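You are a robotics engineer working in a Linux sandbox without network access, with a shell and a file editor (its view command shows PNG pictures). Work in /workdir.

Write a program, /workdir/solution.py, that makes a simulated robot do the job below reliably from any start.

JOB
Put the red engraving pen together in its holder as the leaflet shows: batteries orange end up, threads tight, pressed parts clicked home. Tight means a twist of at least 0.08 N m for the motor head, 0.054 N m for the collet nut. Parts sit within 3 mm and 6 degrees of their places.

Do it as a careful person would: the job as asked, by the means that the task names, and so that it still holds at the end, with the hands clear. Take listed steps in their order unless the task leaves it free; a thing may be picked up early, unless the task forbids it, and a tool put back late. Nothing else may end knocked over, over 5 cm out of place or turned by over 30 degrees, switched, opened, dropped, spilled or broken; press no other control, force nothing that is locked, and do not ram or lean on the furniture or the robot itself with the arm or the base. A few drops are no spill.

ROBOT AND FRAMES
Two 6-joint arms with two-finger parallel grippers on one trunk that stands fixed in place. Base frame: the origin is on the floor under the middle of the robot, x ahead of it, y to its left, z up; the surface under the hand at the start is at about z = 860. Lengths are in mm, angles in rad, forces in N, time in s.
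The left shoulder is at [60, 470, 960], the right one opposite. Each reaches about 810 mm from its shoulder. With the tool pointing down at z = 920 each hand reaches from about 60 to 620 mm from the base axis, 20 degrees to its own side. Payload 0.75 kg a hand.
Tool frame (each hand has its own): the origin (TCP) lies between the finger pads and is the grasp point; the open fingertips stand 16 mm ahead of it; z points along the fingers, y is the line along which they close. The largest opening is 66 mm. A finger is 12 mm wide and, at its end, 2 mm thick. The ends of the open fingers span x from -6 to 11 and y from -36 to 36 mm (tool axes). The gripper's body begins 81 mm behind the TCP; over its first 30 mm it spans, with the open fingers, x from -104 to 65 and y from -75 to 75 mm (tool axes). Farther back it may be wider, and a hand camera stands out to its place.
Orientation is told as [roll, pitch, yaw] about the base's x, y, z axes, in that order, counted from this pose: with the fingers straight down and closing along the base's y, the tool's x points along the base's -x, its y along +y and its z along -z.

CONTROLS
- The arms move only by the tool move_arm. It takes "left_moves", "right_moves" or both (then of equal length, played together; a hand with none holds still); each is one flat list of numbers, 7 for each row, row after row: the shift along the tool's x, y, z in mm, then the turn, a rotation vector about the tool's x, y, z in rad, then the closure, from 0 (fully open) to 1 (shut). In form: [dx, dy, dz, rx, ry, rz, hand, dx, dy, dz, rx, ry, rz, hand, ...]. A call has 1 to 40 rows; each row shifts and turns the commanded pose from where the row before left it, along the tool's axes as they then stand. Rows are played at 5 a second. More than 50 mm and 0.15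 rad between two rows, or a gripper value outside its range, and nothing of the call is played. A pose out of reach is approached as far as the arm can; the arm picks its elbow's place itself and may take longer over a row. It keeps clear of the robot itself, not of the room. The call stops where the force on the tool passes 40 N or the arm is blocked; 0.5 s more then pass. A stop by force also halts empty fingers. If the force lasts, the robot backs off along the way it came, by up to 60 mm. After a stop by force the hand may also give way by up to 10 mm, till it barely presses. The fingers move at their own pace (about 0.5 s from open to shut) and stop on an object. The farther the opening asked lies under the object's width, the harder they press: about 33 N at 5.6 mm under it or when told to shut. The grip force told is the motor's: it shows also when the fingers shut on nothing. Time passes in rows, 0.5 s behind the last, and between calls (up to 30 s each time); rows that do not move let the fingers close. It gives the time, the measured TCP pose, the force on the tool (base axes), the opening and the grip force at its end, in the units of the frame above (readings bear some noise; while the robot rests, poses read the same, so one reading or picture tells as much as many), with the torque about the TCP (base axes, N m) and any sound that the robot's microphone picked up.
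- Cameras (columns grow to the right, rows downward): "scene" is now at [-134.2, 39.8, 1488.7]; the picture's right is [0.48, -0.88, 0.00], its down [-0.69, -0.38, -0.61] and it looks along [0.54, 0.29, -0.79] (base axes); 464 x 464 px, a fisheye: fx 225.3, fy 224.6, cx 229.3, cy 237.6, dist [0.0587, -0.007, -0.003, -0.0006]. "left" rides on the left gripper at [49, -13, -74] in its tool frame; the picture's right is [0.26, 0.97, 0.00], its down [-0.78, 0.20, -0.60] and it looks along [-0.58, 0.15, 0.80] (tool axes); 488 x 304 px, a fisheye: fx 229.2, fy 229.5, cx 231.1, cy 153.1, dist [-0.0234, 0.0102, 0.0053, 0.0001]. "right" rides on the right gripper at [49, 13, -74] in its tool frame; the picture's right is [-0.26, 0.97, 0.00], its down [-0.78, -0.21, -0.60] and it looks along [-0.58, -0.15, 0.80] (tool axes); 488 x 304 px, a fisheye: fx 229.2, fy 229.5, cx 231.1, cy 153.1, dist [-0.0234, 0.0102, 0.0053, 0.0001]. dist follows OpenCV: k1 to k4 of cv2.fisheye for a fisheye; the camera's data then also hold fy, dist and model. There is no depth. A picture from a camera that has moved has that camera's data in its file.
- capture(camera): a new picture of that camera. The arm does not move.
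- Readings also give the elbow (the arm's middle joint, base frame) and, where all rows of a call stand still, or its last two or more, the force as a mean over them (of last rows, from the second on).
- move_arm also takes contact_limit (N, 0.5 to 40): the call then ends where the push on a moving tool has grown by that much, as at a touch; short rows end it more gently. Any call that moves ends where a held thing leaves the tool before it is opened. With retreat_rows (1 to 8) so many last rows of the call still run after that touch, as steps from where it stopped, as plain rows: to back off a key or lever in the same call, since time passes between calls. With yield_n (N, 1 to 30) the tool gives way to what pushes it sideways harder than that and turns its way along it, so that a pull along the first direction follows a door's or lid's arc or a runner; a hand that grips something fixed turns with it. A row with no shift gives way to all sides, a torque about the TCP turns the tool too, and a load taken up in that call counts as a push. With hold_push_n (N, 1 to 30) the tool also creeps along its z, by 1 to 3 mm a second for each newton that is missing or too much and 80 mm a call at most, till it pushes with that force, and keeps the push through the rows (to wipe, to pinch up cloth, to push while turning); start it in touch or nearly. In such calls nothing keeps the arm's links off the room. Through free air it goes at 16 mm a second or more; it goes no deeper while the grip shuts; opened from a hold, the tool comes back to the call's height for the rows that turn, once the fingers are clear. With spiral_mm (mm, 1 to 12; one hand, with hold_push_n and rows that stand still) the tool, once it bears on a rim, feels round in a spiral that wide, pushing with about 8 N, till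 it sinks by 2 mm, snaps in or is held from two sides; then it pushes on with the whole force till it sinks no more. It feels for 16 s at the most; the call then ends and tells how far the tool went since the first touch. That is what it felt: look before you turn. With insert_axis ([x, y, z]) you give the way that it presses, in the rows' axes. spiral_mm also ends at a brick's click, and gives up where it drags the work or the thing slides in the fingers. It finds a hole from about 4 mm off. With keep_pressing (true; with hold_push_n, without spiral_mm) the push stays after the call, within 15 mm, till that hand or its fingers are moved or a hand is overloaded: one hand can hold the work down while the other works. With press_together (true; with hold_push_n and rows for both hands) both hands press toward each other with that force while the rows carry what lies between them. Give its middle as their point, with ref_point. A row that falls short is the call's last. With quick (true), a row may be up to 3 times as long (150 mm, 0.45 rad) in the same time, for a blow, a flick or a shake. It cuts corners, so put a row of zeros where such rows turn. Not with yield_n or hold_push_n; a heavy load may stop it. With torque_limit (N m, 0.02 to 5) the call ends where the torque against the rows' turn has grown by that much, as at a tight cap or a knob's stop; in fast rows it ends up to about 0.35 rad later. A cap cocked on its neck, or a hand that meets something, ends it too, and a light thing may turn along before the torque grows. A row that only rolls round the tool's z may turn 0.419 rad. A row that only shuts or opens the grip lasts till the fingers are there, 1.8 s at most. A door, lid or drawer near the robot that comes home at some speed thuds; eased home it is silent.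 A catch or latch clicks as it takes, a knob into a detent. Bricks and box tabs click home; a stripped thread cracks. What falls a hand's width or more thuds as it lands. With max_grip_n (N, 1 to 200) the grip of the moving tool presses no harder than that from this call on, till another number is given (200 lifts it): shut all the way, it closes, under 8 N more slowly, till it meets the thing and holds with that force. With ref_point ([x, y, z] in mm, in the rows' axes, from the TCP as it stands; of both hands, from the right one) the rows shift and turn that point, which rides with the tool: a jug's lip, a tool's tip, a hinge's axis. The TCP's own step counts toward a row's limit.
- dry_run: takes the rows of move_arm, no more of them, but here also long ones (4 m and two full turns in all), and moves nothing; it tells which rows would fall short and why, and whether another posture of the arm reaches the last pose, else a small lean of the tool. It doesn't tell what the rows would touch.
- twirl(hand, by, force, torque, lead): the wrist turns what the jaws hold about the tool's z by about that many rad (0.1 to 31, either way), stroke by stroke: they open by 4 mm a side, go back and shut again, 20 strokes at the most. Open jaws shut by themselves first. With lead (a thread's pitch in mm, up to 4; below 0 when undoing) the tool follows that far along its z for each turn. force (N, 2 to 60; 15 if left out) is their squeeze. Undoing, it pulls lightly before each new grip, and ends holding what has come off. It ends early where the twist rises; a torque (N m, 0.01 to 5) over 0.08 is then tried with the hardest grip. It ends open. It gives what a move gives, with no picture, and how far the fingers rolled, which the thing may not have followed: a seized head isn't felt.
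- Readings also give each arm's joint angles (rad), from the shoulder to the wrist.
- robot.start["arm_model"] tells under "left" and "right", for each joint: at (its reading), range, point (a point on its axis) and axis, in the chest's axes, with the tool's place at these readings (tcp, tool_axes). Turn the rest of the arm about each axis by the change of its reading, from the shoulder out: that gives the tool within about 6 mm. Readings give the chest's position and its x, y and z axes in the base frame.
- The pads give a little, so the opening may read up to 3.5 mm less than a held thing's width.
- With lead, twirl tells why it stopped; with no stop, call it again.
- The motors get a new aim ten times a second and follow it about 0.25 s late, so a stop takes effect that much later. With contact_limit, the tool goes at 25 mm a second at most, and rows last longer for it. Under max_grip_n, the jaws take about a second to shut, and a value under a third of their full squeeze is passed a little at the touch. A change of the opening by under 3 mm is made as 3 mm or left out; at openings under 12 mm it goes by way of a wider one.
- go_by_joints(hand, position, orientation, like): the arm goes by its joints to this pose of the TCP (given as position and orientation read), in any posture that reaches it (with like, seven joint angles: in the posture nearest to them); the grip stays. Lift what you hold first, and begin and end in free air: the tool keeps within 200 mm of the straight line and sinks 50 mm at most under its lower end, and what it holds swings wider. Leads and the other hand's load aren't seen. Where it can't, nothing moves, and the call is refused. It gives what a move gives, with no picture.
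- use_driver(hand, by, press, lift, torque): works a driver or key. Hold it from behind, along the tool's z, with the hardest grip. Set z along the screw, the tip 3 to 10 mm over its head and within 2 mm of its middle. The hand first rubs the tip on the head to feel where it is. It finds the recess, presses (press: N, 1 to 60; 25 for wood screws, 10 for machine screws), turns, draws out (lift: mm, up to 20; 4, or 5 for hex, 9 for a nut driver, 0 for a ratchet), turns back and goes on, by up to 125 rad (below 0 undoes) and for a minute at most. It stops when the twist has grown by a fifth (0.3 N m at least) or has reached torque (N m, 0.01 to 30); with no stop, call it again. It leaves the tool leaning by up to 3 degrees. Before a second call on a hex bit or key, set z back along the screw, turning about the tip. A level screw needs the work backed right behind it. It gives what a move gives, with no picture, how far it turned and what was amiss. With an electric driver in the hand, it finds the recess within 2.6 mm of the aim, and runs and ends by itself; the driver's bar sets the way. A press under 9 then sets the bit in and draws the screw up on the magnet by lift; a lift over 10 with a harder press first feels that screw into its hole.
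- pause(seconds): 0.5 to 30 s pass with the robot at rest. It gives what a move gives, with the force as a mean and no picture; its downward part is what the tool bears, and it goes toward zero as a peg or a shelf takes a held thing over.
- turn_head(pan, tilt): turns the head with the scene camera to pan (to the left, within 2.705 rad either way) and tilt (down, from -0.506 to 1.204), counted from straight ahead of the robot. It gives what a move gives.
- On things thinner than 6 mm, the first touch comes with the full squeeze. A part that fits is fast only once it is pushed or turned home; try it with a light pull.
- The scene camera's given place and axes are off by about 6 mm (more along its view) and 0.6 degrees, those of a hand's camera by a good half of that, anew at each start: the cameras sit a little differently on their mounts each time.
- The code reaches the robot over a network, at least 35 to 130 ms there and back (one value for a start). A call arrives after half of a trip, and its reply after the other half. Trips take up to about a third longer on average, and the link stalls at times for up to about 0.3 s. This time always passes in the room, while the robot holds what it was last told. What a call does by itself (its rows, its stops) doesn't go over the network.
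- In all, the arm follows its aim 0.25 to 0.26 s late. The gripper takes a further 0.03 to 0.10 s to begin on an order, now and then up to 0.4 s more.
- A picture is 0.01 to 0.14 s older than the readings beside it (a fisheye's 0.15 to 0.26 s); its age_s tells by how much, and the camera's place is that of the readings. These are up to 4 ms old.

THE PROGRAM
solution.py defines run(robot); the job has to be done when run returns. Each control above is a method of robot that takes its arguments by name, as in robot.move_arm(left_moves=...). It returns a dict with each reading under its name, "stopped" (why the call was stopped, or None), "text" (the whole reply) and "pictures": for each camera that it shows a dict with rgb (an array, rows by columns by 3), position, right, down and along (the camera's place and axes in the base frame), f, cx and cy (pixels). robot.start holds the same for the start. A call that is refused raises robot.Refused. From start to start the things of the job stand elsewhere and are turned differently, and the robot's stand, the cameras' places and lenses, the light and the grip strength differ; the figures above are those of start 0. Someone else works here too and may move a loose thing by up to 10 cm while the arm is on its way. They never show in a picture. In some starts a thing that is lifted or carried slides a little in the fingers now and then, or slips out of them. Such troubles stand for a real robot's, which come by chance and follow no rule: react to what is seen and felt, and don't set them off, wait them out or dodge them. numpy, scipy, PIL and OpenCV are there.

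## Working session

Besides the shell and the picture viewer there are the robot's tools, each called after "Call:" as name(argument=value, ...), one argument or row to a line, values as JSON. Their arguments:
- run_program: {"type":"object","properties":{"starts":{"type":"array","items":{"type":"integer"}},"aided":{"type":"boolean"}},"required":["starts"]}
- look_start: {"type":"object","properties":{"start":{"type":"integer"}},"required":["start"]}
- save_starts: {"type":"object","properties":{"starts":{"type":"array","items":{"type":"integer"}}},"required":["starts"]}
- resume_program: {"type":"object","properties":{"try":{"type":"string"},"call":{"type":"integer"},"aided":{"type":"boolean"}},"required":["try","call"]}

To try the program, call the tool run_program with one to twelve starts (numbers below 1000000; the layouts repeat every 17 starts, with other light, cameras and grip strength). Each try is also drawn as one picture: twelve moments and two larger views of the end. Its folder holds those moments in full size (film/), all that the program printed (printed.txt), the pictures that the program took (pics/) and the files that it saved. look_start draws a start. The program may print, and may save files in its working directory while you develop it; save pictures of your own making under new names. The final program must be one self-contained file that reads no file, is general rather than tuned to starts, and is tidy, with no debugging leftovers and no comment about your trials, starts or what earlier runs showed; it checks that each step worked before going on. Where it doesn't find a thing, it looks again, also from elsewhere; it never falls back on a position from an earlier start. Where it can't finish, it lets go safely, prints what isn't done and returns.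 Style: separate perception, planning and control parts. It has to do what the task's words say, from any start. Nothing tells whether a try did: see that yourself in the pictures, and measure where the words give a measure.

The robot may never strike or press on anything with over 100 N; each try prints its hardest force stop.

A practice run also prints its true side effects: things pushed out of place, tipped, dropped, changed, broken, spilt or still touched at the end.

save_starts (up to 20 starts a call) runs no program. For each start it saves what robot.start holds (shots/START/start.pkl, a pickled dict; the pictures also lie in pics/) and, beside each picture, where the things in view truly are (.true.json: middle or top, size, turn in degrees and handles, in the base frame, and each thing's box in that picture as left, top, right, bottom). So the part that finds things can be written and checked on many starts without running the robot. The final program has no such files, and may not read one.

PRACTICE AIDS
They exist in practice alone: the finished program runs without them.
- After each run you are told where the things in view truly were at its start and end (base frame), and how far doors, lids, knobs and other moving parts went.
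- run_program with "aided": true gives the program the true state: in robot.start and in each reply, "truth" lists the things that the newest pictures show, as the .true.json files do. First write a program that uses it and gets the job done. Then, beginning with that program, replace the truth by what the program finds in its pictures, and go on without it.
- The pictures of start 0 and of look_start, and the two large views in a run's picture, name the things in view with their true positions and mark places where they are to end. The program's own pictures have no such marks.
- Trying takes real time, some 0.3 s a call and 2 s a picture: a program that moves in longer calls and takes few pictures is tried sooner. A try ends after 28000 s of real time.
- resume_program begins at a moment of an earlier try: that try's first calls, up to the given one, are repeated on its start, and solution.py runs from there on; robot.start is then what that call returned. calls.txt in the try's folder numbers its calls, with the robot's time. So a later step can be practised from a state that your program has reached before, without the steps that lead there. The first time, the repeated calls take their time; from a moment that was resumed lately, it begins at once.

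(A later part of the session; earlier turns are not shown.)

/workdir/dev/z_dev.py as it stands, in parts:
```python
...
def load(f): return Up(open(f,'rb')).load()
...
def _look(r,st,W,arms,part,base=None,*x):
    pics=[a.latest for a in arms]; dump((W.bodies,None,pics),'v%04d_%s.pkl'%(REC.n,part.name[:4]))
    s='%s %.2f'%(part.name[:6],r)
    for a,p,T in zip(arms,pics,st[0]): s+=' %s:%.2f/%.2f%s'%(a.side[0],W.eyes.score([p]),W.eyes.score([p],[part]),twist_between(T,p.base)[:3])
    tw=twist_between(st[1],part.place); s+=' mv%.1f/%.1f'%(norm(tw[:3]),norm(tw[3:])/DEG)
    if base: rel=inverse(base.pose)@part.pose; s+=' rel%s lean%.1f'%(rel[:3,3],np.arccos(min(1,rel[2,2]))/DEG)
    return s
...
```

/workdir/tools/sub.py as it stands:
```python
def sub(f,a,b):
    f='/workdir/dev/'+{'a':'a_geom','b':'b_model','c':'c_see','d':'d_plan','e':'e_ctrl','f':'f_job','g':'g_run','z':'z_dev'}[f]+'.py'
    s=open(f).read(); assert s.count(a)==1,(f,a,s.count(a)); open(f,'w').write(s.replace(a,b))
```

```bash
cd /workdir && PYTHONPATH=tools python - <<'E'
from sub import sub
sub('z',"def _look(r,st,W,arms,part,base=None,*x):","def _look(r,st,W,arms,part,base=None,*x,**k):")
sub('z',"lambda W,arms,part,*x:([a.pose","lambda W,arms,part,*x,**k:([a.pose")
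E
./mk dev && cat dev/b_model.py
```

```text
# ======================================================================================================
# Models of the things
# ======================================================================================================

def stations(length, spacing):
    """Evenly spread fractions of a line, as a column."""
    n = max(2, int(round(length / spacing)))
    return ((np.arange(n) + .5) / n)[:, None]


class Hull:
    """A convex solid that hides things and is in the way.  `lines` pair the corners whose edges show."""

    def __init__(self, corners, lines=()):
        self.corners, self.lines = np.array(corners, float), lines
        self.planes = np.unique(ConvexHull(self.corners).equations.round(6), axis=0)

    def edges(self, eye):
        lines = [(self.corners[i], self.corners[j] - self.corners[i]) for i, j in self.lines]
        return [(start + line * stations(norm(line), 15), unit(line) + 0 * stations(norm(line), 15), 1.)
                for start, line in lines]

    def hides(self, points, eye, grow):
        height = points @ self.planes[:, :3].T + self.planes[:, 3] - grow
        rate = (eye - points) @ self.planes[:, :3].T + 1e-9
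        crossing = -height / rate
        return (np.where(rate < 0, crossing, 0).max(1).clip(0) < np.where(rate > 0, crossing, 1).min(1).clip(None, 1))

    def distance(self, points):
        return (points @ self.planes[:, :3].T + self.planes[:, 3]).max(1)

    def surface(self, spacing):
        """Points over the solid's skin, for clearance checks."""
        hull = ConvexHull(self.corners)
        points = [self.corners]
        for a, b, c in self.corners[hull.simplices]:
            n = int(max(norm(a - b), norm(b - c), norm(c - a)) / spacing) + 1
            points.append([a + (b - a) * i / n + (c - a) * j / n for i in range(n + 1) for j in range(n + 1 - i)])
        points = np.vstack(points)
        return points[np.sort(np.unique(np.round(points / spacing * 1.5), axis=0, return_index=True)[1])]


class Box(Hull):
    """A box whose edges may be rounded; a rounded edge shows only where it bounds the outline."""

    def __init__(self, low, high, fillet=0., spacing=5., trust=1., foot=1.):
        super().__init__(list(itertools.product(*zip(low, high))))
        self.low, self.high = np.array(low, float), np.array(high, float)
        self.fillet, self.spacing, self.trust, self.foot = fillet, spacing, trust, foot

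    def edges(self, eye):
        found = []
        for a, i, j in itertools.product(range(3) if self.trust else (), (-1, 1), (-1, 1)):
            b, c = (a + 1) % 3, (a + 2) % 3
            start, along = self.low.copy(), np.eye(3)[a]
            start[b] = self.high[b] if i > 0 else self.low[b]
            start[c] = self.high[c] if j > 0 else self.low[c]
            trust = self.trust * (self.foot if a != 2 and start[2] == self.low[2] else 1)
            view = eye - start
            faces = int(view[b] * i > 0) + int(view[c] * j > 0)
            if not trust or faces == 0 or (faces == 2 and self.fillet):
                continue
            out = unit(np.array([-view[c], view[b]]))
            start[[b, c]] += self.fillet * (out * np.sign(out @ [i, j]) - [i, j])
            length = self.high[a] - self.low[a] - 2 * self.fillet
            points = start + along * (self.fillet + length * stations(length, self.spacing))
            found.append((points, np.tile(along, (len(points), 1)), trust))
        return found

    def hides(self, points, eye, grow):
        return super().hides(points, eye, grow - 0.45 * self.fillet * (grow < 0))

    def distance(self, points):
        beyond = np.maximum(self.low - points, points - self.high)
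        return norm(beyond.clip(0)) + beyond.max(1).clip(None, 0)


class Round:
    """A turned solid about an upright axis: bands (z0, r0, z1, r1), and rims (z, r) that show as circles."""

    def __init__(self, bands, rims, at=(0, 0, 0), spacing=2.5, trust=1., clear=False):
        self.bands, self.rims, self.at = bands, rims, np.array(at, float)
        self.spacing, self.trust, self.clear = spacing, trust, clear

    def edges(self, eye):
        eye = eye - self.at
        found = []
        for z0, r0, z1, r1 in self.bands:
            grazing = (r0 + (r1 - r0) / (z1 - z0) * (eye[2] - z0)) / (norm(eye[:2]) + 1e-9)
            for a in heading(eye) + np.arccos(grazing) * np.array([-1, 1]) if abs(grazing) < 1 else ():
                start = np.array([r0 * np.cos(a), r0 * np.sin(a), z0])
                line = np.array([r1 * np.cos(a), r1 * np.sin(a), z1]) - start
                points = self.at + start + line * stations(norm(line), self.spacing)
                found.append((points, np.tile(unit(line), (len(points), 1)), self.trust))
        for z, r in self.rims:
            a = heading(eye) + 2 * np.pi * stations(2 * np.pi * max(r, 3), self.spacing)[:, 0]
            points = self.at + np.c_[r * np.cos(a), r * np.sin(a), z + 0 * a]
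            found.append((points, np.c_[-np.sin(a), np.cos(a), 0 * a], self.trust * .5))
        return found

    def hides(self, points, eye, grow):
        sight, points = eye - points + 1e-9, points - self.at
        hidden = np.zeros(len(points), bool)
        for z0, r0, z1, r1 in () if self.clear else self.bands:
            ends = (np.array([[z0 - grow], [z1 + grow]]) - points[:, 2]) / sight[:, 2]
            first, last = ends.min(0).clip(0), ends.max(0).clip(None, 1)
            taper = (r1 - r0) / (z1 - z0)
            radius, widening = r0 + grow + taper * (points[:, 2] - z0), taper * sight[:, 2]
            a = (sight[:, :2] ** 2).sum(1) - widening ** 2
            b = (points[:, :2] * sight[:, :2]).sum(1) - radius * widening
            c = (points[:, :2] ** 2).sum(1) - radius ** 2
            t = np.array([first, last, np.clip(-b / a.clip(1e-9), first, last)])
            hidden |= (last > first) & (((a * t + 2 * b) * t + c).min(0) < 0)
        return hidden

    def distance(self, points):
        points = points - self.at
        radius, z = norm(points[:, :2]), points[:, 2]
        beyond = np.array([[radius - max(r0, r1), np.maximum(z0 - z, z - z1)] for z0, r0, z1, r1 in self.bands])
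        return (np.linalg.norm(beyond.clip(0), axis=1) + beyond.max(1).clip(None, 0)).min(0)

    def surface(self, spacing):
        a = np.arange(8) * np.pi / 4
        return self.at + np.vstack([np.c_[r * np.cos(a), r * np.sin(a), z + 0 * a] for z0, r0, z1, r1 in self.bands
                                    for z, r in np.linspace([z0, r0], [z1, r1], int((z1 - z0) / spacing) + 2)])


class Squashed:
    """A round solid that is pressed to an oval along a level direction."""

    def __init__(self, shape, azimuth, share):
        self.shape, self.scale = shape, rot_z(azimuth) @ np.diag([share, 1, 1]) @ rot_z(-azimuth)
        self.back = np.linalg.inv(self.scale)

    def edges(self, eye):
        return [(points @ self.scale, unit(tangents @ self.scale), trust)
                for points, tangents, trust in self.shape.edges(eye @ self.back)]

    def hides(self, points, eye, grow):
        return self.shape.hides(points @ self.back, eye @ self.back, grow)

    def distance(self, points):
        return self.shape.distance(points @ self.back)


class Body:
    """A rigid thing.  `place` is its pose in the frame of what carries it: a hand, a body or nothing."""

    def __init__(self, name, shapes, place=np.eye(4), carrier=None):
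        self.name, self.shapes, self.place, self.carrier = name, shapes, place, carrier

    @property
    def pose(self):
        return self.place if self.carrier is None else self.carrier.pose @ self.place

    def put(self, T, carrier):
        self.place = T if carrier is None else inverse(carrier.pose) @ T
        self.carrier = carrier

    def rides_on(self, other):
        return self is other or self.carrier is other or (isinstance(self.carrier, Body) and self.carrier.rides_on(other))

    def point(self, height):
        return apply(self.pose, UP * height)

    def distance(self, points):
        local = apply(inverse(self.pose), points)
        return np.min([shape.distance(local) for shape in self.shapes], 0)


TABLE_Z = 860.
BOARD_TOP = 9.

# The board's frame lies on the table under its middle; each part's frame lies in the middle of its foot.
BOARD = [Box((-89, -177.2, 0), (89, 177.2, BOARD_TOP), spacing=12, trust=.3),
         Box((-26.5, 72, BOARD_TOP), (69, 171.5, 22.7), spacing=8, trust=.5, foot=.5),
         Round([(0, 7.95, 16, 7.95)], [(0, 7.95), (16, 7.95)], at=(-39.9, -91.7, BOARD_TOP), spacing=4),
         Round([(0, 8.8, 7.8, 8.8)], [(0, 8.8), (7.8, 8.8)], at=(45, -152.7, BOARD_TOP), spacing=5, trust=.5),
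         Round([(0, 6.6, 7.8, 6.6)], [(0, 6.6), (7.8, 6.6)], at=(-40, -152.5, BOARD_TOP), spacing=5, trust=.5)]
HOLDER = [Box((-44.5, -44.5, 0), (44.5, 44.5, 12), fillet=2, foot=.3),
          Box((-18.85, -18.85, 12), (18.85, 18.85, 41.9), spacing=4, foot=.5),
          Box((-11.35, -11.35, 41.85), (11.35, 11.35, 41.9), spacing=4, foot=0)]
HOLDER_AT = (20, 0, BOARD_TOP)
LEAFLET = [Hull([(x, y, z) for x, z in ((-97, 0), (38, 265), (97, 0)) for y in (-210, 210)],
                [(0, 1), (0, 2), (1, 3), (2, 3), (1, 5)])]
BACKDROP = [Box((250, -900, 0), (600, 600, 450), trust=0)]


# Shades are the log of a colour over the board's: its green, then its red and its blue less the green.
WOOD, YELLOW, BLACK, GLASS = (0, 0, 0), (.13, .02, -.67), (-1.25, -.04, .15), (.1, -.14, .2)
RED, ORANGE, GREEN = (-1.05, .78, .08), (-.73, .54, -.28), (-1.1, -.2, -.2)
STEEL, BRASS = (-.36, 0, .07), (-.62, .17, -.7)


class Part(Body):
    """A part of the pen: its model, its shades at some heights, and its place on the board if it has one.

    `lead` tells by how much all that was seen favours the way round that it is thought to be.
    """
    CELL = [Round([(0, 5.05, 42.8, 5.05)], [(0, 5.05), (30.8, 5.05), (42.8, 5.05)])], {20: GREEN, 8: GREEN, 37: ORANGE}
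    KINDS = {
        'barrel': ([Box((-10.8, -10.8, 0), (10.8, 10.8, 86), fillet=2.5, spacing=3),
                    Round([(86, 8.05, 95.8, 8.05)], [(95.8, 8.05), (95.8, 6.3)], spacing=2)],
                   {48: RED, 5: RED}, (48.15, 93.8, 9)),
        'first battery': (*CELL, (48.3, 148.8, 9)),
        'second battery': (*CELL, (-6.6, 148.8, 9)),
        'motor head': ([Round([(0, 11.4, 16, 11.4), (16, 9.45, 43, 9.45), (43, 3.5, 66, 3.5)],
                              [(0, 11.4), (16, 9.45), (43, 9.1), (66, 3.5)], spacing=2)],
                       {32: STEEL, 8: BLACK, 55: BRASS}, (45, -91.9, 9)),
        'sleeve': ([Round([(0, 12.9, 28, 12.9)], [(0, 12.7), (0, 9.8), (28, 12.7), (28, 9.8)])], {14: BLACK}, None),
        'nose ring': ([Round([(0, 12.7, 5, 12.7), (5, 12.7, 9, 10.45)], [(0, 12.7), (9, 10.45), (9, 3.65)], spacing=2)],
                      {3: RED}, (-59.7, 55, 9)),
        'burr': ([Round([(0, 1.17, 38, 1.17)], [(0, 1.17), (18.5, 1.17), (21.5, 1.17)], spacing=1.5)],
                 {25: STEEL}, (-39.9, -91.7, 14)),
        'collet nut': ([Round([(0, 6.9, 12, 6.9), (12, 6.9, 15.5, 5)], [(0, 6.9), (15.5, 5)], spacing=1.5)],
                       {7: BRASS}, (-63.5, 112, 9)),
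        'cap': ([Round([(0, 10, 44, 10), (44, 10, 46.3, 8)], [(0, 10), (46.3, 8)], clear=True),
                 Round([(0, 8, 43.6, 8)], [(0, 8), (43.6, 8)], clear=True)], {23: GLASS, 10: GLASS, 36: GLASS}, None),
    }

    def __init__(self, name):
        self.whole, self.shades, self.home = self.KINDS[name]
        super().__init__(name, self.whole)
        self.skin = np.vstack([shape.surface(8) for shape in self.whole])
        self.radius, _, self.length = self.skin.max(0)
        self.shade, self.square = next(iter(self.shades.values())), isinstance(self.whole[0], Box)
        self.turns = np.arange(0, 360, 90 if self.square else 10) * DEG
        self.clear, self.lead = self.shade is GLASS, 0.
        self.plainness = .6 if self.clear or self.radius < 2 else 1.

    @property
    def middle(self):
        return self.point(self.length / 2)

    @property
    def top(self):
        return apply(self.pose, self.skin)[:, 2].max()

    def reversed(self, T):
        """The pose in which the part's ends have changed places."""
        return T @ pose(UP * self.length, rot_x(np.pi))

    def symmetries(self):
        """The frames, in its own, in which the part is just the same."""
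        frames = [pose(R=rot_z(turn)) for turn in self.turns]
        return frames + [self.reversed(frame) for frame in frames if self.name == 'sleeve']

    def squash(self, direction, width):
        """Notes that the part is pressed to that width along the direction."""
        self.shapes = [Squashed(self.whole[0], heading(direction @ self.pose[:3, :3]), min(1., width / 2 / self.radius))]

    def stances(self, placed=False):
        """For standing and for lying: the height of the part's middle, and its poses with that above the origin.

        These are the poses that look different, or with `placed` those in which a hand may set it down.
        """
        turns = range(0, 360, 30) if placed else range(0, 90, 15 if self.square else 90)
        standing = [pose(R=rot_z(a * DEG)) for a in turns]
        lying = [pose(UP * self.radius, rot_z(a * DEG) @ rot_y(np.pi / 2)) @ pose(-UP * self.length / 2)
                 for a in range(0, 360, 30 if placed else 12)]
        return ([(self.length / 2, standing)] * bool(self.length < 10 * self.radius)
                + [(self.radius, lying)] * bool(placed or self.length > 1.5 * self.radius))


class Gripper:
    """The shape of a hand in its tool frame."""
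    TIP = np.array([3.8, 0, 15.4])
    FINGER = Hull([(-.7, 0, 15.4), (8.3, 0, 15.4), (-.7, 2.6, 15.4), (8.9, 2.6, 15.4), (-26, 7, -52), (19, 6.5, -48),
                   (20, 26, -39), (-22, 26, -39)])
    KNUCKLE = Box((-29, 7, -72), (29, 32, -42), trust=0)
    # Edges of one finger that its own camera sees: start, end, number of samples, least contrast.
    OUTLINE = [((-.71, .05, 15.37), (8.25, .1, 15.44), 4, 8), ((-.71, .05, 15.37), (-20.13, 5.43, -38.35), 14, 8),
               ((9.33, 3.13, 13.55), (19.22, 23.86, -35.07), 14, 8), ((2.62, 2.08, -1.93), (-14.41, 6.6, -50.12), 10, 1.5),
               ((2.62, 2.08, -1.93), (9.74, 5.56, -37.92), 10, 1.5)]

    def __init__(self, mount):
        x, y, z = mount[:3, 3]
        self.frame = [Box((-32, -76, -103), (24, 76, -70), trust=0), Box((-107, -25, -137), (-30, 25, -85), trust=0),
                      Box((-38, -32, -225), (32, 32, -100), trust=0)]
        self.camera = Box((20, y - 13, z - 22), (x + 19, y + 13, z + 8), trust=0)
        self.frame_skin = np.vstack([box.surface(22) for box in self.frame] + [self.camera.surface(14)])
        self.finger_skin = np.vstack([self.FINGER.surface(6), self.KNUCKLE.surface(16)])

    @staticmethod
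    def jaws(width):
        """Frames of the two fingers; the second is mirrored."""
        return [pose((0, side * width / 2, 0), np.diag([1., side, 1.])) for side in (1, -1)]

    def solids(self, T, width, camera=True):
        """The hand's solids with their poses."""
        return ([(shape, T @ jaw) for jaw in self.jaws(width) for shape in (self.FINGER, self.KNUCKLE)]
                + [(shape, T) for shape in self.frame + [self.camera] * camera])

    def fingers_skin(self, width):
        return np.vstack([apply(jaw, self.finger_skin) for jaw in self.jaws(width)])
```

Call:
run_program(
  starts=[59,60,52,53],
  aided=true,
)

```text
start 59: the program ran to its end; ended at 1546 s after 981 calls; force stops 0; side effects: none; picture: runs/052_start59/film.png
truly, at the start (base frame, mm): battery barrel middle [483.0, 34.0, 917.0], turned -90.0 degrees; battery middle [483.0, 89.0, 891.0], turned -90.0 degrees; battery middle [428.0, 89.0, 891.0], turned -90.0 degrees; rubber grip sleeve middle [403.0, -260.0, 873.0], turned 178.0 degrees; motor head middle [480.0, -152.0, 902.0], turned -90.0 degrees; nose ring middle [375.0, -5.0, 873.0], turned -90.0 degrees; collet nut middle [371.0, 52.0, 877.0], turned -90.0 degrees; clear guard cap middle [325.0, -193.0, 874.0], turned -140.0 degrees; pen parts board middle [435.0, -60.0, 872.0], turned -90.0 degrees; assembly holder middle [455.0, -60.0, 890.0], turned -90.0 degrees; engraving pen leaflet middle [448.0, -496.0, 993.0], turned -90.0 degrees; polishing cloth middle [435.0, 246.0, 861.0], its own corners [[336.0, 353.0, 861.0], [325.0, 159.0, 861.0], [522.0, 146.0, 862.0], [533.0, 340.0, 862.0]], 100% lying open; heart stencil middle [630.0, -235.0, 860.0], turned -94.0 degrees; star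 stencil middle [635.0, -370.0, 860.0], turned -87.0 degrees; diamond stencil middle [635.0, -100.0, 860.0], turned -88.0 degrees; leaf stencil middle [630.0, 35.0, 860.0], turned -92.0 degrees
truly, at the end (base frame, mm): battery barrel middle [457.0, -61.0, 929.0], turned 177.0 degrees; rubber grip sleeve middle [457.0, -61.0, 997.0], turned 120.0 degrees; motor head middle [457.0, -61.0, 1000.0], turned -62.0 degrees; nose ring middle [457.0, -61.0, 1016.0], turned -81.0 degrees; yellow-banded burr middle [457.0, -61.0, 1041.0], turned -40.0 degrees; collet nut middle [457.0, -61.0, 1029.0], turned -118.0 degrees; clear guard cap middle [457.0, -61.0, 1043.0], turned 58.0 degrees; polishing cloth middle [435.0, 246.0, 861.0], its own corners [[336.0, 353.0, 861.0], [325.0, 159.0, 861.0], [522.0, 146.0, 862.0], [533.0, 340.0, 862.0]], 100% lying open; engraving pen leaflet middle [448.0, -496.0, 993.0], turned -90.0 degrees; assembly holder middle [456.0, -61.0, 890.0], turned -93.0 degrees; pen parts board middle [435.0, -60.0, 872.0], turned -90.0 degrees; silver polish tin lid middle [605.0, 250.0, 879.0], turned -90.0 degrees; silver polish tin middle [605.0, 250.0, 870.0], turned -90.0 degrees
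truly, parts that move: top left drawer unit drawer slides from 0 (shut) to 475 (open) mm: 0 at the start, 0 to 0 on the way, 0 at the end; second left drawer unit drawer slides from 0 (shut) to 475 (open) mm: 0 at the start, 0 to 0 on the way, 0 at the end

start 60: the program ran to its end; ended at 682 s after 394 calls; force stops 0; side effects: none; picture: runs/052_start60/film.png
truly, at the start (base frame, mm): battery barrel middle [433.0, 34.0, 917.0], turned -90.0 degrees; battery middle [433.0, 89.0, 891.0], turned -90.0 degrees; battery middle [378.0, 89.0, 891.0], turned -90.0 degrees; rubber grip sleeve middle [355.0, -260.0, 872.0], turned 2.0 degrees; motor head middle [430.0, -152.0, 902.0], turned -90.0 degrees; nose ring middle [325.0, -5.0, 873.0], turned -90.0 degrees; yellow-banded burr middle [345.0, -152.0, 893.0], turned -90.0 degrees; collet nut middle [321.0, 52.0, 877.0], turned -90.0 degrees; clear guard cap middle [307.0, -208.0, 878.0], turned -94.0 degrees; pen parts board middle [385.0, -60.0, 872.0], turned -90.0 degrees; assembly holder middle [405.0, -60.0, 890.0], turned -90.0 degrees; polishing cloth middle [385.0, 246.0, 861.0], its own corners [[286.0, 353.0, 861.0], [275.0, 159.0, 861.0], [472.0, 146.0, 862.0], [483.0, 340.0, 862.0]], 100% lying open; heart stencil middle [580.0, -235.0, 860.0], turned -94.0 degrees; engraving pen leaflet middle [382.0, -516.0, 993.0], turned -85.0 degrees; leaf stencil middle [580.0, 35.0, 860.0], turned -92.0 degrees; diamond stencil middle [585.0, -100.0, 860.0], turned -88.0 degrees
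truly, at the end (base frame, mm): battery barrel middle [380.0, -89.0, 929.0], turned -163.0 degrees; motor head middle [380.0, -89.0, 1000.0], turned -132.0 degrees; nose ring middle [325.0, -2.0, 873.0], turned -92.0 degrees; clear guard cap middle [306.0, -207.0, 878.0], turned -94.0 degrees; engraving pen leaflet middle [382.0, -516.0, 993.0], turned -85.0 degrees; polishing cloth middle [385.0, 246.0, 861.0], its own corners [[286.0, 353.0, 861.0], [275.0, 159.0, 861.0], [472.0, 146.0, 862.0], [483.0, 340.0, 862.0]], 100% lying open; assembly holder middle [380.0, -89.0, 890.0], turned -163.0 degrees; pen parts board middle [384.0, -59.0, 872.0], turned -90.0 degrees; silver polish tin lid middle [555.0, 250.0, 879.0], turned -90.0 degrees; silver polish tin middle [555.0, 250.0, 870.0], turned -90.0 degrees; heart stencil middle [580.0, -235.0, 860.0], turned -94.0 degrees; star stencil middle [585.0, -370.0, 860.0], turned -87.0 degrees
truly, parts that move: top left drawer unit drawer slides from 0 (shut) to 475 (open) mm: 0 at the start, 0 to 0 on the way, 0 at the end; second left drawer unit drawer slides from 0 (shut) to 475 (open) mm: 0 at the start, 0 to 0 on the way, 0 at the end

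start 52: the program ran to its end; ended at 1089 s after 700 calls; force stops 0; side effects: none; picture: runs/052_start52/film.png
truly, at the start (base frame, mm): battery barrel middle [483.0, 84.0, 917.0], turned -90.0 degrees; battery middle [483.0, 139.0, 891.0], turned -90.0 degrees; battery middle [428.0, 139.0, 891.0], turned -90.0 degrees; rubber grip sleeve middle [438.0, -166.0, 883.0], turned 30.0 degrees; motor head middle [480.0, -102.0, 902.0], turned -90.0 degrees; nose ring middle [375.0, 45.0, 873.0], turned -90.0 degrees; collet nut middle [371.0, 102.0, 877.0], turned -90.0 degrees; clear guard cap middle [322.0, -226.0, 870.0], turned 78.0 degrees; assembly holder middle [455.0, -10.0, 890.0], turned -90.0 degrees; pen parts board middle [435.0, -10.0, 872.0], turned -90.0 degrees; engraving pen leaflet middle [443.0, -425.0, 993.0], turned -90.0 degrees; polishing cloth middle [435.0, 296.0, 861.0], its own corners [[336.0, 403.0, 861.0], [325.0, 209.0, 861.0], [522.0, 196.0, 862.0], [533.0, 390.0, 862.0]], 100% lying open; heart stencil middle [630.0, -185.0, 860.0], turned -94.0 degrees; leaf stencil middle [630.0, 85.0, 860.0], turned -92.0 degrees; diamond stencil middle [635.0, -50.0, 860.0], turned -88.0 degrees
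truly, at the end (base frame, mm): battery barrel middle [452.0, -11.0, 929.0], turned 169.0 degrees; rubber grip sleeve middle [452.0, -10.0, 997.0], turned 101.0 degrees; motor head middle [452.0, -11.0, 1000.0], turned -61.0 degrees; nose ring middle [452.0, -11.0, 1016.0], turned -99.0 degrees; yellow-banded burr middle [452.0, -11.0, 1042.0], turned -104.0 degrees; collet nut middle [452.0, -11.0, 1029.0], turned -111.0 degrees; clear guard cap middle [452.0, -11.0, 1043.0], turned -131.0 degrees; engraving pen leaflet middle [443.0, -425.0, 993.0], turned -90.0 degrees; polishing cloth middle [435.0, 296.0, 861.0], its own corners [[336.0, 403.0, 861.0], [325.0, 209.0, 861.0], [522.0, 196.0, 862.0], [533.0, 390.0, 862.0]], 100% lying open; assembly holder middle [451.0, -11.0, 890.0], turned -100.0 degrees; pen parts board middle [436.0, -10.0, 872.0], turned -90.0 degrees; silver polish tin lid middle [605.0, 300.0, 879.0], turned -90.0 degrees; silver polish tin middle [605.0, 300.0, 870.0], turned -90.0 degrees; star stencil middle [635.0, -320.0, 860.0], turned -87.0 degrees
truly, parts that move: top left drawer unit drawer slides from 0 (shut) to 475 (open) mm: 0 at the start, 0 to 0 on the way, 0 at the end; second left drawer unit drawer slides from 0 (shut) to 475 (open) mm: 0 at the start, 0 to 0 on the way, 0 at the end

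start 53: the program ran to its end; ended at 1172 s after 734 calls; force stops 0; side effects: none; picture: runs/052_start53/film.png
truly, at the start (base frame, mm): battery barrel middle [383.0, 84.0, 917.0], turned -90.0 degrees; battery middle [383.0, 139.0, 891.0], turned -90.0 degrees; battery middle [328.0, 139.0, 891.0], turned -90.0 degrees; rubber grip sleeve middle [358.0, -163.0, 883.0], turned 168.0 degrees; motor head middle [380.0, -102.0, 902.0], turned -90.0 degrees; nose ring middle [275.0, 45.0, 873.0], turned -90.0 degrees; yellow-banded burr middle [295.0, -102.0, 893.0], turned -90.0 degrees; collet nut middle [271.0, 102.0, 877.0], turned -90.0 degrees; clear guard cap middle [214.0, -155.0, 870.0], turned -163.0 degrees; assembly holder middle [355.0, -10.0, 890.0], turned -90.0 degrees; pen parts board middle [335.0, -10.0, 872.0], turned -90.0 degrees; engraving pen leaflet middle [343.0, -415.0, 993.0], turned -89.0 degrees; polishing cloth middle [335.0, 296.0, 861.0], its own corners [[236.0, 403.0, 861.0], [225.0, 209.0, 861.0], [422.0, 196.0, 862.0], [433.0, 390.0, 862.0]], 100% lying open; leaf stencil middle [530.0, 85.0, 860.0], turned -92.0 degrees; heart stencil middle [530.0, -185.0, 860.0], turned -94.0 degrees; diamond stencil middle [535.0, -50.0, 860.0], turned -88.0 degrees
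truly, at the end (base frame, mm): battery barrel middle [354.0, -11.0, 929.0], turned 174.0 degrees; rubber grip sleeve middle [354.0, -11.0, 997.0], turned -82.0 degrees; motor head middle [354.0, -11.0, 1000.0], turned -46.0 degrees; nose ring middle [354.0, -11.0, 1016.0], turned -92.0 degrees; collet nut middle [354.0, -11.0, 1029.0], turned -105.0 degrees; clear guard cap middle [354.0, -11.0, 1043.0], turned 4.0 degrees; engraving pen leaflet middle [343.0, -415.0, 993.0], turned -89.0 degrees; polishing cloth middle [335.0, 296.0, 861.0], its own corners [[236.0, 403.0, 861.0], [225.0, 209.0, 861.0], [422.0, 196.0, 862.0], [433.0, 390.0, 862.0]], 100% lying open; silver polish tin lid middle [505.0, 300.0, 879.0], turned -90.0 degrees; silver polish tin middle [505.0, 300.0, 870.0], turned -90.0 degrees; pen parts board middle [335.0, -10.0, 872.0], turned -90.0 degrees; star stencil middle [535.0, -320.0, 860.0], turned -87.0 degrees; assembly holder middle [354.0, -11.0, 890.0], turned -93.0 degrees; heart stencil middle [530.0, -185.0, 860.0], turned -94.0 degrees; slate coaster middle [518.0, -490.0, 862.0], turned -92.0 degrees; leaf stencil middle [530.0, 85.0, 860.0], turned -92.0 degrees
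truly, parts that move: top left drawer unit drawer slides from 0 (shut) to 475 (open) mm: 0 at the start, 0 to 0 on the way, 0 at the end; second left drawer unit drawer slides from 0 (shut) to 475 (open) mm: 0 at the start, 0 to 0 on the way, 0 at the end
```

```bash
cd /workdir && ./pr 052_start60 220 | sed -n '/STEP 3/,$p' | head -120
```

```text
cat: /workdir/runs/042_startstart60/printed.txt: No such file or directory
```

```bash
cd /workdir && cat ps; ./ps 052_start59 | head -80
```

```text
#!/bin/sh
# ps RUN_start [width]: short summary of a log
./pr $1 ${2:-150} | grep -E 'STEP|TROUBLE|REFUSED|!\[|orient|END|Error|Not done|BAD|NO VIEW|grasp|find ' | sed 's/; nothing moved//'cat: /workdir/runs/042_startstart59/printed.txt: No such file or directory
```

```bash
cd /workdir && cat pr; ./pr 052_60 220 | sed -n '/STEP 3/,$p' | head -120
```

```text
#!/bin/sh
# pr RUN[_startN] [width]
case $1 in *_*) d=$(printf %03d ${1%%_*})_start${1##*_};; *) d="$(printf %03d $1)_*";; esac
cat /workdir/runs/$d/printed.txt | tr -s ' ' | sed 's/\[ /[/g' | cut -c1-${2:-200}cat: /workdir/runs/042_start60/printed.txt: No such file or directory
```

```bash
cd /workdir && ./ps 052_59 | head -80
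```

```text
cat: /workdir/runs/042_start59/printed.txt: No such file or directory
```

```bash
cd /workdir && ./pr 52_60 220 | sed -n '/STEP 3/,$p' | head -120
```

```text
== STEP 3 motor head call 175 t=261 real 316
175-175 grasp right t35 h17 part-tilt 35
179-181 look motor 0.65 r:0.61/0.65[0.7 -0.1 -0.3] mv0.4/0.3
182-182 align [0.3 0.6 -0.2]
182-183 sink [1.1 -0.7 -0.5]
183-184 set_width width 17.4
184-186 look motor 0.50 r:0.52/0.50[0.3 0.2 0.3] mv1.5/2.5
187-187 seating t37 h46
191-194 look motor 0.59 l:0.41/0.54[0.4 -0.5 -0. ] r:0.56/0.61[-0. -0.4 0.1] mv1.2/2.1 rel[-1.4 1.2 124.2] lean2.2
195-198 look motor 0.49 l:0.37/0.35[0.1 -0.2 0. ] r:0.55/0.58[-0.1 -0.4 -1.6] mv0.2/0.4 rel[0.2 0.1 102.9] lean0.6
198-199 align [0.2 0.1 0.4]
199-204 sink [-0.2 0.2 -0.5]
204-207 sink [-0.9 -0.6 -0.7]
211-211 strokes right t45 h89 100
215-217 look motor 0.58 r:0.59/0.58[0.6 0.3 -2.4] mv0.3/0.3 rel[0. 0. 91.2] lean0.3
218-219 align [-0.6 0.1 -1. ]
219-220 sink [0.8 0.3 -0.6]
220-224 stroke miss[16.7 7.2 -0.9] bias[5.8 5.6 -0.2]
224-226 look motor 0.34 r:0.36/0.34[1.5 1.3 -0.7] mv1.1/0.2 rel[0.1 0.3 90.2] lean0.4
226-230 stroke miss[11.1 2. -0.2] bias[4.7 7.4 -0.3]
230-232 look motor 0.36 r:0.38/0.36[1. 1.1 -0.1] mv0.7/0.4 rel[-0. 0.2 90.8] lean0.4
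232-236 stroke miss[8.8 -0.2 1.9] bias[3.2 8.2 0.2]
236-238 look motor 0.39 r:0.40/0.39[0.3 1. -0.1] mv0.8/1.0 rel[-0.2 -0.3 90.1] lean1.0
238-242 stroke miss[9.6 -1.1 0.4] bias[4.9 11.5 0.3]
242-244 look motor 0.36 r:0.34/0.36[-0. 0.4 -0.2] mv0.3/0.8 rel[-0.2 -0.2 89.9] lean0.8
244-248 stroke miss[13.1 -7.4 1.8] bias[6.7 13. 0.8]
248-250 look motor 0.43 r:0.39/0.43[0.5 1. 0. ] mv3.7/0.9 rel[-3.6 0.8 90. ] lean0.9
250-254 stroke miss[11.6 -9.3 2.3] bias[7.9 13.7 1.3]
254-256 look motor 0.36 r:0.34/0.36[1.3 0.9 0.3] mv0.7/0.5 rel[-0.2 -0.1 89.3] lean0.5
256-260 stroke miss[10.4 -9.3 1.4] bias[8.1 14.3 1.7]
260-262 look motor 0.41 r:0.36/0.41[0.3 1. 0.1] mv0.5/0.5 rel[-0.2 0. 88.9] lean0.5
262-266 stroke miss[10.4 -10.4 1.3] bias[8.6 14.3 2. ]
266-268 look motor 0.46 r:0.38/0.46[0.8 1.1 0.1] mv0.7/0.5 rel[-0.2 -0. 88.2] lean0.5
268-272 stroke miss[9.8 -10.3 1.2] bias[8.9 14.6 2.3]
272-274 look motor 0.51 r:0.40/0.51[0.1 0.9 -0.3] mv0.6/0.4 rel[-0.2 0. 87.6] lean0.4
274-278 stroke miss[9.5 -11.1 0.5] bias[9. 14.7 2.5]
278-280 look motor 0.50 r:0.40/0.50[0.3 1.2 -0.1] mv0.4/0.4 rel[-0.2 0.1 87.2] lean0.4
280-284 stroke miss[9.6 -11.6 0. ] bias[9.1 14.7 2.5]
284-286 look motor 0.52 r:0.41/0.52[0. 1.6 -0.1] mv0.8/0.6 rel[-0.1 0.2 86.5] lean0.6
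286-290 stroke miss[9.8 -12. 0.2] bias[9.6 14.8 2.5]
290-292 look motor 0.11 r:0.16/0.11[0.1 -0.2 -0.2] mv3.2/0.5 rel[-0. 0.1 83.3] lean0.5
292-296 stroke miss[9.4 -11.7 -0.2] bias[9.2 14.6 2.5]
296-298 look motor 0.12 r:0.17/0.12[1.1 -0.3 0. ] mv0.9/0.1 rel[-0. 0.1 84.3] lean0.1
298-302 stroke miss[10.7 -11.4 -0.2] bias[9. 15.1 2.4]
302-304 look motor 0.15 r:0.18/0.15[1.3 -1. 0.1] mv1.1/0.4 rel[0. 0.1 85.4] lean0.4
304-308 stroke miss[9.9 -11.4 -0.2] bias[7.8 16. 2.4]
308-310 look motor 0.13 r:0.17/0.13[1.4 -0.8 -0.2] mv0.2/0.6 rel[-0. 0.1 85.2] lean0.6
310-314 stroke miss[-7.5 -15.3 -3.4] bias[3.5 8.1 1.5]
316-319 look motor 0.41 l:0.32/0.42[3.9 1.2 0.4] r:0.40/0.40[2.5 -0.8 1.9] mv0.2/0.3 rel[0. 0.1 86.6] lean0.3
 TRUE motor hea [380.0, -89.0] y-132 t0 z[967.0, 1033.0]; assembly [380.0, -89.0] y-163 t0 z[869.0, 911.0];
== STEP 4 sleeve call 319 t=530 real 712
319-319 grasp right t16 h-93f part-tilt 75
323-325 look sleeve 0.61 r:0.41/0.61[-4.9 -1.8 5.4] mv1.1/2.4
326-327 align [0.8 0.3 -0.2]
327-329 sink [0.8 0. -0.2]
329-331 set_width width 21.6
331-333 look sleeve 0.44 r:0.44/0.44[0.2 -0.1 0.7] mv2.6/7.0
334-334 seating t70 h33
 REFUSED 335 go_by_joints it found no way there; nothing moved
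 ![335 go_by_joints] stopped (right hand): the held thing left the tool; the commanded pose is now the measured one
 TROUBLE 335 travel the right arm stopped short: stopped (right hand): the held thing left the tool; the commanded pose is now the measured one
 ![337 move_arm] heard: thud
338-342 glance l unlocked 0.05 d264 t6 h-57
342-344 glance l unlocked 0.10 d224 t25 h-29
344-347 glance r unlocked 0.12 d264 t5 h50
347-349 glance r unlocked 0.11 d223 t25 h22
349-349 find sleeve 0.10 edge 0.10 rel[159. 278.2 12.9] t90 h-72 cpu6
349-352 glance l unlocked 0.12 d264 t35 h-65
352-354 glance l ok 0.33 d262 t35 h-48
354-356 glance r unlocked 0.10 d263 t16 h38
356-359 glance r unlocked 0.12 d221 t25 h7
359-359 find sleeve 0.10 edge 0.10 rel[159. 278.2 12.9] t90 h-72 cpu8
359-361 glance l unlocked 0.15 d264 t5 h-45
361-363 glance l ok 0.58 d224 t25 h-17
363-366 glance r unlocked 0.09 d265 t6 h57
366-368 glance r BAD 0.28 d224 t23 h33
368-368 find sleeve 0.11 edge 0.07 rel[159.1 275.7 14. ] t0 h3 cpu12
368-370 glance l unlocked -0.01 d170 t5 h-65
370-372 glance l unlocked 0.03 d187 t15 h14
372-372 find sleeve 0.00 edge 0.01 rel[159.1 275.7 14. ] t0 h3
372-375 glance l unlocked 0.13 d264 t15 h-49
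375-377 glance l unlocked 0.12 d265 t25 h-21
377-380 glance r BAD 0.28 d272 t25 h37
380-382 glance r BAD 0.18 d255 t25 h22
382-382 find sleeve 0.08 edge 0.09 rel[144. 277.4 12.9] t90 h-84 cpu12
382-384 glance l unlocked 0.13 d264 t5 h-67
384-387 glance l BAD 0.24 d224 t25 h-35
387-390 glance r BAD 0.26 d255 t9 h18
390-392 glance r BAD 0.25 d216 t27 h30
392-392 find sleeve 0.09 edge 0.09 rel[144. 277.4 12.9] t90 h-84 cpu12
 TROUBLE 392 search the sleeve is not to be found
Not done, since the sleeve is not to be found: sleeve, nose ring, burr, collet nut, cap
END calls 393 t=682 real 972
 
```

```bash
cd /workdir && ./ps 52_59 | head -80
```

```text
24-24 find sleeve 0.28 edge 0.36 rel[-31.8 -199.7 12.9] t90 h84 cpu10
28-28 find sleeve 0.55 edge 0.65 rel[-31.9 -199.8 12.9] t90 h-92
28-28 find cap 0.16 edge 0.15 rel[-111.2 -134. 10. ] t90 h156 cpu15
32-32 find cap 0.24 edge 0.22 rel[-112.9 -131.4 13.2] t93 h170
32-32 orient keep lead 0.00->0.02 h167
== STEP 0 barrel call 32 t=77 real 120
32-32 grasp left t45 h1 part-tilt 45
== STEP 1 first battery call 92 t=165 real 194
92-92 grasp right t45 h51 part-tilt 45
== STEP 2 second battery call 136 t=227 real 256
136-136 grasp right t45 h61 part-tilt 45
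== STEP 3 motor head call 298 t=444 real 536
298-298 grasp right t45 h11 part-tilt 45
== STEP 4 sleeve call 434 t=701 real 869
434-434 grasp right t11 h-30f part-tilt 85
 REFUSED 449 go_by_joints it found no way there
== STEP 5 nose ring call 485 t=769 real 971
485-485 grasp right t35 h41 part-tilt 35
 ![527 move_arm] heard: snap
== STEP 6 burr call 534 t=831 real 1061
534-534 grasp right t45 h1 part-tilt 45
 ![598 move_arm] heard: snap
== STEP 7 collet nut call 605 t=935 real 1164
605-605 grasp right t35 h61 part-tilt 35
== STEP 8 cap call 759 t=1209 real 1432
759-759 grasp right t41 h-13f part-tilt 55
765-765 orient keep lead 0.02->0.00 h167
 TROUBLE 790 put_on the cap is held with its shut end down
806-806 grasp right t37 h-58f part-tilt 55
 TROUBLE 813 approach the cap is not where it was
825-825 find cap 0.21 edge 0.17 rel[-72.9 -41.8 19. ] t90 h-60 cpu7
829-829 find cap 0.22 edge 0.19 rel[-68.7 -42.8 16.4] t94 h-54
829-829 orient keep lead 0.00->0.07 h-56
829-829 grasp right t38 h125f part-tilt 55
835-835 orient keep lead 0.07->0.07 h-59
 TROUBLE 867 put_on the cap is held with its shut end down
882-882 grasp right t5 h127 part-tilt 95
 TROUBLE 889 approach the cap is not where it was
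902-902 find cap 0.16 edge 0.11 rel[-59.5 60.5 19. ] t90 h-168 cpu8
906-906 find cap 0.23 edge 0.22 rel[-52.2 60.4 17.3] t90 h10
906-906 orient SWAP lead 0.00->0.01 h-171
906-906 grasp left t36 h9f part-tilt 55
912-912 orient keep lead 0.01->0.01 h-172
 REFUSED 922 go_by_joints it found no way there
 ![970 move_arm] heard: snap
END calls 979 t=1546 real 1742
```

```bash
cd /workdir && cat dev/e_ctrl.py; python - <<'E'
import pickle,numpy as np
np.set_printoptions(precision=2,suppress=True,linewidth=200)
L=pickle.load(open('runs/052_start60/log.pkl','rb'))
for n,name,kw,d in L:
    if 211<=n<=230 and name!='capture':
        print(n,name,{k:(len(v)//7 if 'moves' in k else v) for k,v in kw.items() if k not in('position','orientation','like')},d['right_position'],d['right_joint angles'],d['right_contact_force'],d['stopped'])
E
```

```text
# ======================================================================================================
# Control
# ======================================================================================================

class Rig:
    """The robot: makes the calls, keeps both arms' readings up to date and collects what is heard."""

    def __init__(self, robot):
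        self.robot, self.heard = robot, ''
        self.arms = left, right = [Arm(self, side, robot.start) for side in ('left', 'right')]
        left.partner, right.partner = right, left

    def call(self, name, **arguments):
        try:
            reply = getattr(self.robot, name)(**arguments)
        except self.robot.Refused as refusal:
            raise Trouble(f'{name} was refused: {refusal}') from None
        self.heard += reply.get('heard') or ''
        for arm in self.arms if 'left_position' in reply else ():
            arm.note(reply)
        return reply


class Arm:
    """One arm.  `pose` is the true pose of its tool, `aim` the pose that its motors were last told.

    The joints are soft and stick, so the aim has to lead the wanted pose by what weight, friction and
    push take away.  `bias` is a further lead that is learned from the misses where the arm works.
    """
    STIFFNESS = np.array([290., 290., 295., 110., 110., 110.]) * 1e3
    SAG = np.array([.0117, .007, .014])
    FRICTION = np.array([.003, .0085, .0075, .004, .0035, .004])

    def __init__(self, rig, side, start):
        model = start['arm_model'][side]
        self.rig, self.side, self.partner, self.latest = rig, side, None, None
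        self.linkage = Linkage(side, np.add(model['point'][1], np.round(start['chest position'])))
        self.calibration = Calibration(self.linkage)
        self.note(start)
        self.mount = self.given_mount = inverse(self.read) @ camera_pose(start['pictures'][side])
        self.gripper = Gripper(self.mount)
        self.aim, self.bias, self.closure = self.read, np.zeros(6), 0.

    def note(self, reply):
        self.q = self.linkage.from_reading(reply[f'{self.side}_joint angles'])
        R = Rotation.from_euler('xyz', reply[f'{self.side}_orientation']).as_matrix() @ FINGERS_DOWN
        self.read = pose(reply[f'{self.side}_position'], R)
        self.pose = self.calibration.true(self.q, self.read)
        self.width = reply[f'{self.side}_grip_width']

    def picture(self):
        data = self.rig.call('capture', camera=self.side)['pictures'][self.side]
        self.latest = Picture(data, self.pose, self.mount, self.calibration.doubt(self.q), self,
                              self.gripper.solids(self.partner.pose, self.partner.width))
        return self.latest

    def learn(self, cov):
        """Takes the fitted pose of the latest picture into the calibration."""
        correction = twist_between(self.calibration.true(self.q, self.read), self.latest.base)
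        self.calibration.learn(self.q, correction, cov)
        self.pose = self.calibration.true(self.q, self.read)

    def motors(self, T):
        q = self.calibration.motors(nudged(T, self.bias), self.q)
        if q is None:
            raise Trouble(f'a pose is out of the {self.side} arm\'s reach')
        return q

    def leading(self, q, way=np.zeros(6), push=0.):
        """The aim that holds the motors at q while they are about to move that way.

        With `push`, the fingertips also press straight down with that force.
        """
        loads, J = self.calibration.loads(q), self.linkage.jacobian(q)
        friction = self.FRICTION * np.r_[1, abs(loads[1, 0]), 1, 1, 1, 1] * np.tanh(8 * unit(way))
        rise = (lever(self.linkage.forward(q)[:3, :3] @ GRIP_POINT) @ J)[2]
        return self.linkage.forward(q - loads @ self.SAG + friction - push * rise / self.STIFFNESS)

    def miss(self, T, point=GRIP_POINT):
        """How far the tool's own point lies from where the pose would have it."""
        return apply(T, point) - apply(self.pose, point)

    def outward(self):
        return unit((self.pose[:3, 3] - self.linkage.shoulder) * [1, 1, 0])

    def swing_to(self, q, splits=2):
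        """Goes by the joints to these motor angles, in shorter legs where the robot refuses a long one."""
        told = q - self.calibration.loads(q) @ self.SAG
        aim = self.linkage.forward(told)
        try:
            reply = self.rig.call('go_by_joints', hand=self.side, position=aim[:3, 3].tolist(),
                                  orientation=Rotation.from_matrix(aim[:3, :3] @ FINGERS_DOWN).as_euler('xyz').tolist(),
                                  like=self.linkage.to_reading(told).tolist())
        except Trouble:
            if not splits:
                raise
            self.swing_to((self.q + q) / 2, splits - 1)
            self.swing_to(q, splits - 1)
        else:
            self.aim, self.bias = aim, np.zeros(6)
            self.check(reply)

    def play(self, aims, still=0, **options):
        """Sends the motors through these aims, one a row unless they lie far apart."""
        rows = []
        for aim in aims:
            twist = twist_between(self.aim, aim)
            parts = int(max(norm(twist[:3]) / 45, norm(twist[3:]) / .14)) + 1
            for _ in range(parts):
                rows += [*twist.reshape(2, 3).dot(self.aim[:3, :3]).ravel() / parts, self.closure]
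                self.aim = nudged(self.aim, twist / parts)
        rows += [0, 0, 0, 0, 0, 0, self.closure] * still
        for first in range(0, len(rows), 7 * 40):
            moves = {f'{self.side}_moves': [float(x) for x in rows[first:first + 7 * 40]]}
            self.check(self.rig.call('move_arm', **moves, **options))

    def check(self, reply):
        if reply['stopped'] or 'out of reach' in reply['text']:
            self.aim, self.bias = self.leading(self.q), np.zeros(6)
            raise Trouble(f'the {self.side} arm stopped short: {reply["stopped"] or "out of reach"}')

    def follow(self, poses, still=0):
        """Moves the tool through these poses, one a row."""
        path = [self.motors(T) for T in [self.pose] + poses]
        ways = np.diff(path, axis=0)
        self.play([self.leading(q, way) for q, way in zip(path, [ways[0], *ways])], still)

    def glide(self, T, pace=6.):
        """Moves the tool straight to a pose."""
        twist = twist_between(self.pose, T)
        rows = int(max(norm(twist[:3]) / pace, norm(twist[3:]) / .06)) + 1
        self.follow([nudged(self.pose, twist * (i + 1) / rows) for i in range(rows)])

    def rise(self, height):
        """Lifts the tool straight up, slowly at first."""
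        self.follow([shifted(self.pose, UP * h) for h in height * np.linspace(0, 1, int(height ** .5 * 1.6))[1:] ** 1.5])

    def orbit(self, T, centre, start, end):
        """Swings the tool about an upright axis, between two angles that count from the pose.  Returns the miss."""
        angles = np.linspace(start, end, int(abs(end - start) / (7 * DEG)) + 2)[1:]
        poses = [nudged(T, np.r_[0, 0, 0, 0, 0, angle], centre) for angle in angles]
        self.follow(poses, 1)
        return self.miss(poses[-1])

    def align(self, T, point, within, room):
        """Brings the tool's own point down to the pose's, keeping within `room` of its upright.

        The joints stick and jump in small moves, so each try takes a run-up, always from the same side.
        """
        aside = np.cross(UP, self.outward()) * room
        for attempt in range(8):
            miss, turn = self.miss(T, point), twist_between(self.pose, T)[3:]
            ease = 1 + attempt / 8
            if norm(miss[:2]) < within * ease and -2.5 < miss[2] < 1.5 and norm(turn) < .8 * DEG * ease:
                return
            if attempt:
                self.bias += lever(-T[:3, :3] @ point) @ np.r_[miss, turn] * max(.35, .8 / attempt ** .5)
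            self.follow([shifted(T, aside * a + UP * h) for a, h in
                         ((.5, 9), (1, 15), (.5, 12), (0, 9), (0, 6), (0, 3), (0, 0))], 1)

    def sink(self, T, point=GRIP_POINT, pace=3., force=3.):
        """Lowers the tool's own point to the pose's, till it is there or bears on something.  Returns the height left."""
        start, top = self.aim, -self.miss(T, point)[2]
        lowest, push = np.inf, 0.
        while True:
            miss, outward = self.miss(T, point), self.outward()
            left = -miss[2]
            lowest, push = (left, 0.) if left < lowest - .7 else (lowest, push + 3)
            if left < .7 or push > force:
                return left
            down = np.clip(left, 1.5, pace)
            if not push:
                start = shifted(start, outward * np.clip(miss @ outward * .5, -.15 * down, .15 * down))
            bearing = twist_between(self.leading(self.q), self.leading(self.q, push=push))
            aim = nudged(shifted(start, UP * (lowest - top - down)), bearing)
            self.play([nudged(self.aim, twist_between(self.aim, aim) / 2), aim])

    def press(self, T, push):
        """Holds the tool toward a pose while it presses down."""
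        q = self.motors(T)
        aim = self.leading(q, self.motors(shifted(T, -UP)) - q, push)
        self.play([nudged(self.aim, twist_between(self.aim, aim) / 2), aim], 2)

    def relax(self):
        """Takes all push out of the joints without moving them."""
        self.play([self.leading(self.motors(self.pose))])

    def set_width(self, width, squeeze=FULL_SQUEEZE):
        """Opens or shuts the fingers, and waits until they are there."""
        closure = 1 - width / FULL_WIDTH
        for _ in range(4 * (closure != self.closure)):
            self.closure, before = closure, self.width
            self.play([], 1, max_grip_n=squeeze)
            if squeeze > 8 or abs(self.width - before) < 1:
                break


211 move_arm {'right_moves': 1, 'max_grip_n': 200.0} [397.6, -57.2, 1074.1] [0.89, 0.185, 0.0, 1.421, -0.019, 0.894, -0.005] [0.8, 0.8, -3.3] None
212 go_by_joints {'hand': 'left'} [397.7, -57.3, 1075.7] [0.89, 0.183, 0.0, 1.417, -0.019, 0.895, -0.005] [0.1, 2.2, -2.8] None
213 go_by_joints {'hand': 'right'} [403.4, -63.0, 1085.5] [0.667, 0.244, 0.0, 1.36, 0.663, 1.07, -1.136] [-6.4, -4.4, -2.5] None
214 move_arm {'right_moves': 1, 'max_grip_n': 200.0} [403.6, -62.6, 1085.8] [0.667, 0.244, 0.0, 1.36, 0.665, 1.068, -1.14] [-0.6, -1.0, 0.1] None
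215 move_arm {'right_moves': 6} [404.3, -61.2, 1058.7] [0.665, 0.264, 0.0, 1.419, 0.696, 1.018, -1.197] [1.0, 1.5, 1.9] None
216 pause {'seconds': 0.5} [404.6, -60.9, 1056.2] [0.665, 0.265, 0.0, 1.428, 0.7, 1.009, -1.201] [2.4, 1.8, 3.1] None
218 move_arm {'right_moves': 8} [403.4, -62.9, 1021.5] [0.663, 0.271, 0.0, 1.545, 0.77, 0.904, -1.323] [0.0, -0.2, 3.9] None
219 move_arm {'right_moves': 9} [404.2, -63.0, 1019.8] [0.663, 0.272, 0.0, 1.545, 0.766, 0.901, -1.321] [-1.1, 0.2, 2.0] None
220 move_arm {'right_moves': 2} [402.9, -63.2, 1015.3] [0.663, 0.278, 0.0, 1.552, 0.771, 0.901, -1.328] [0.5, 1.9, 2.5] None
221 move_arm {'right_moves': 1, 'max_grip_n': 19} [403.9, -63.1, 1015.2] [0.663, 0.278, 0.0, 1.552, 0.771, 0.895, -1.325] [1.5, 1.1, 3.8] None
222 move_arm {'right_moves': 18} [386.1, -63.4, 1017.8] [1.166, 0.414, 0.0, 1.337, -0.815, 1.285, 1.52] [0.3, -4.7, -1.6] None
223 move_arm {'right_moves': 1, 'max_grip_n': 200.0} [385.9, -64.8, 1017.1] [1.166, 0.415, 0.0, 1.335, -0.815, 1.295, 1.497] [-3.9, -8.6, -1.6] None
224 move_arm {'right_moves': 19} [388.6, -70.0, 1015.3] [0.66, 0.274, 0.0, 1.539, 0.749, 1.0, -1.306] [-2.5, -3.0, 0.1] None
225 pause {'seconds': 0.5} [388.7, -70.0, 1015.3] [0.66, 0.274, 0.0, 1.539, 0.749, 1.002, -1.306] [-2.6, -3.2, -1.3] None
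227 move_arm {'right_moves': 1, 'max_grip_n': 19} [390.9, -70.5, 1016.5] [0.656, 0.276, 0.0, 1.536, 0.752, 1.002, -1.311] [-2.2, -1.1, 0.1] None
228 move_arm {'right_moves': 18} [401.5, -56.0, 1018.7] [1.14, 0.426, 0.0, 1.321, -0.824, 1.22, 1.473] [-2.3, -12.3, 0.7] None
229 move_arm {'right_moves': 1, 'max_grip_n': 200.0} [396.3, -50.8, 1016.7] [1.154, 0.431, 0.0, 1.318, -0.82, 1.22, 1.492] [-3.0, -10.6, -1.1] None
230 move_arm {'right_moves': 18} [388.0, -70.8, 1014.2] [0.663, 0.267, 0.0, 1.553, 0.747, 0.984, -1.307] [-3.6, -2.7, -1.1] None
```

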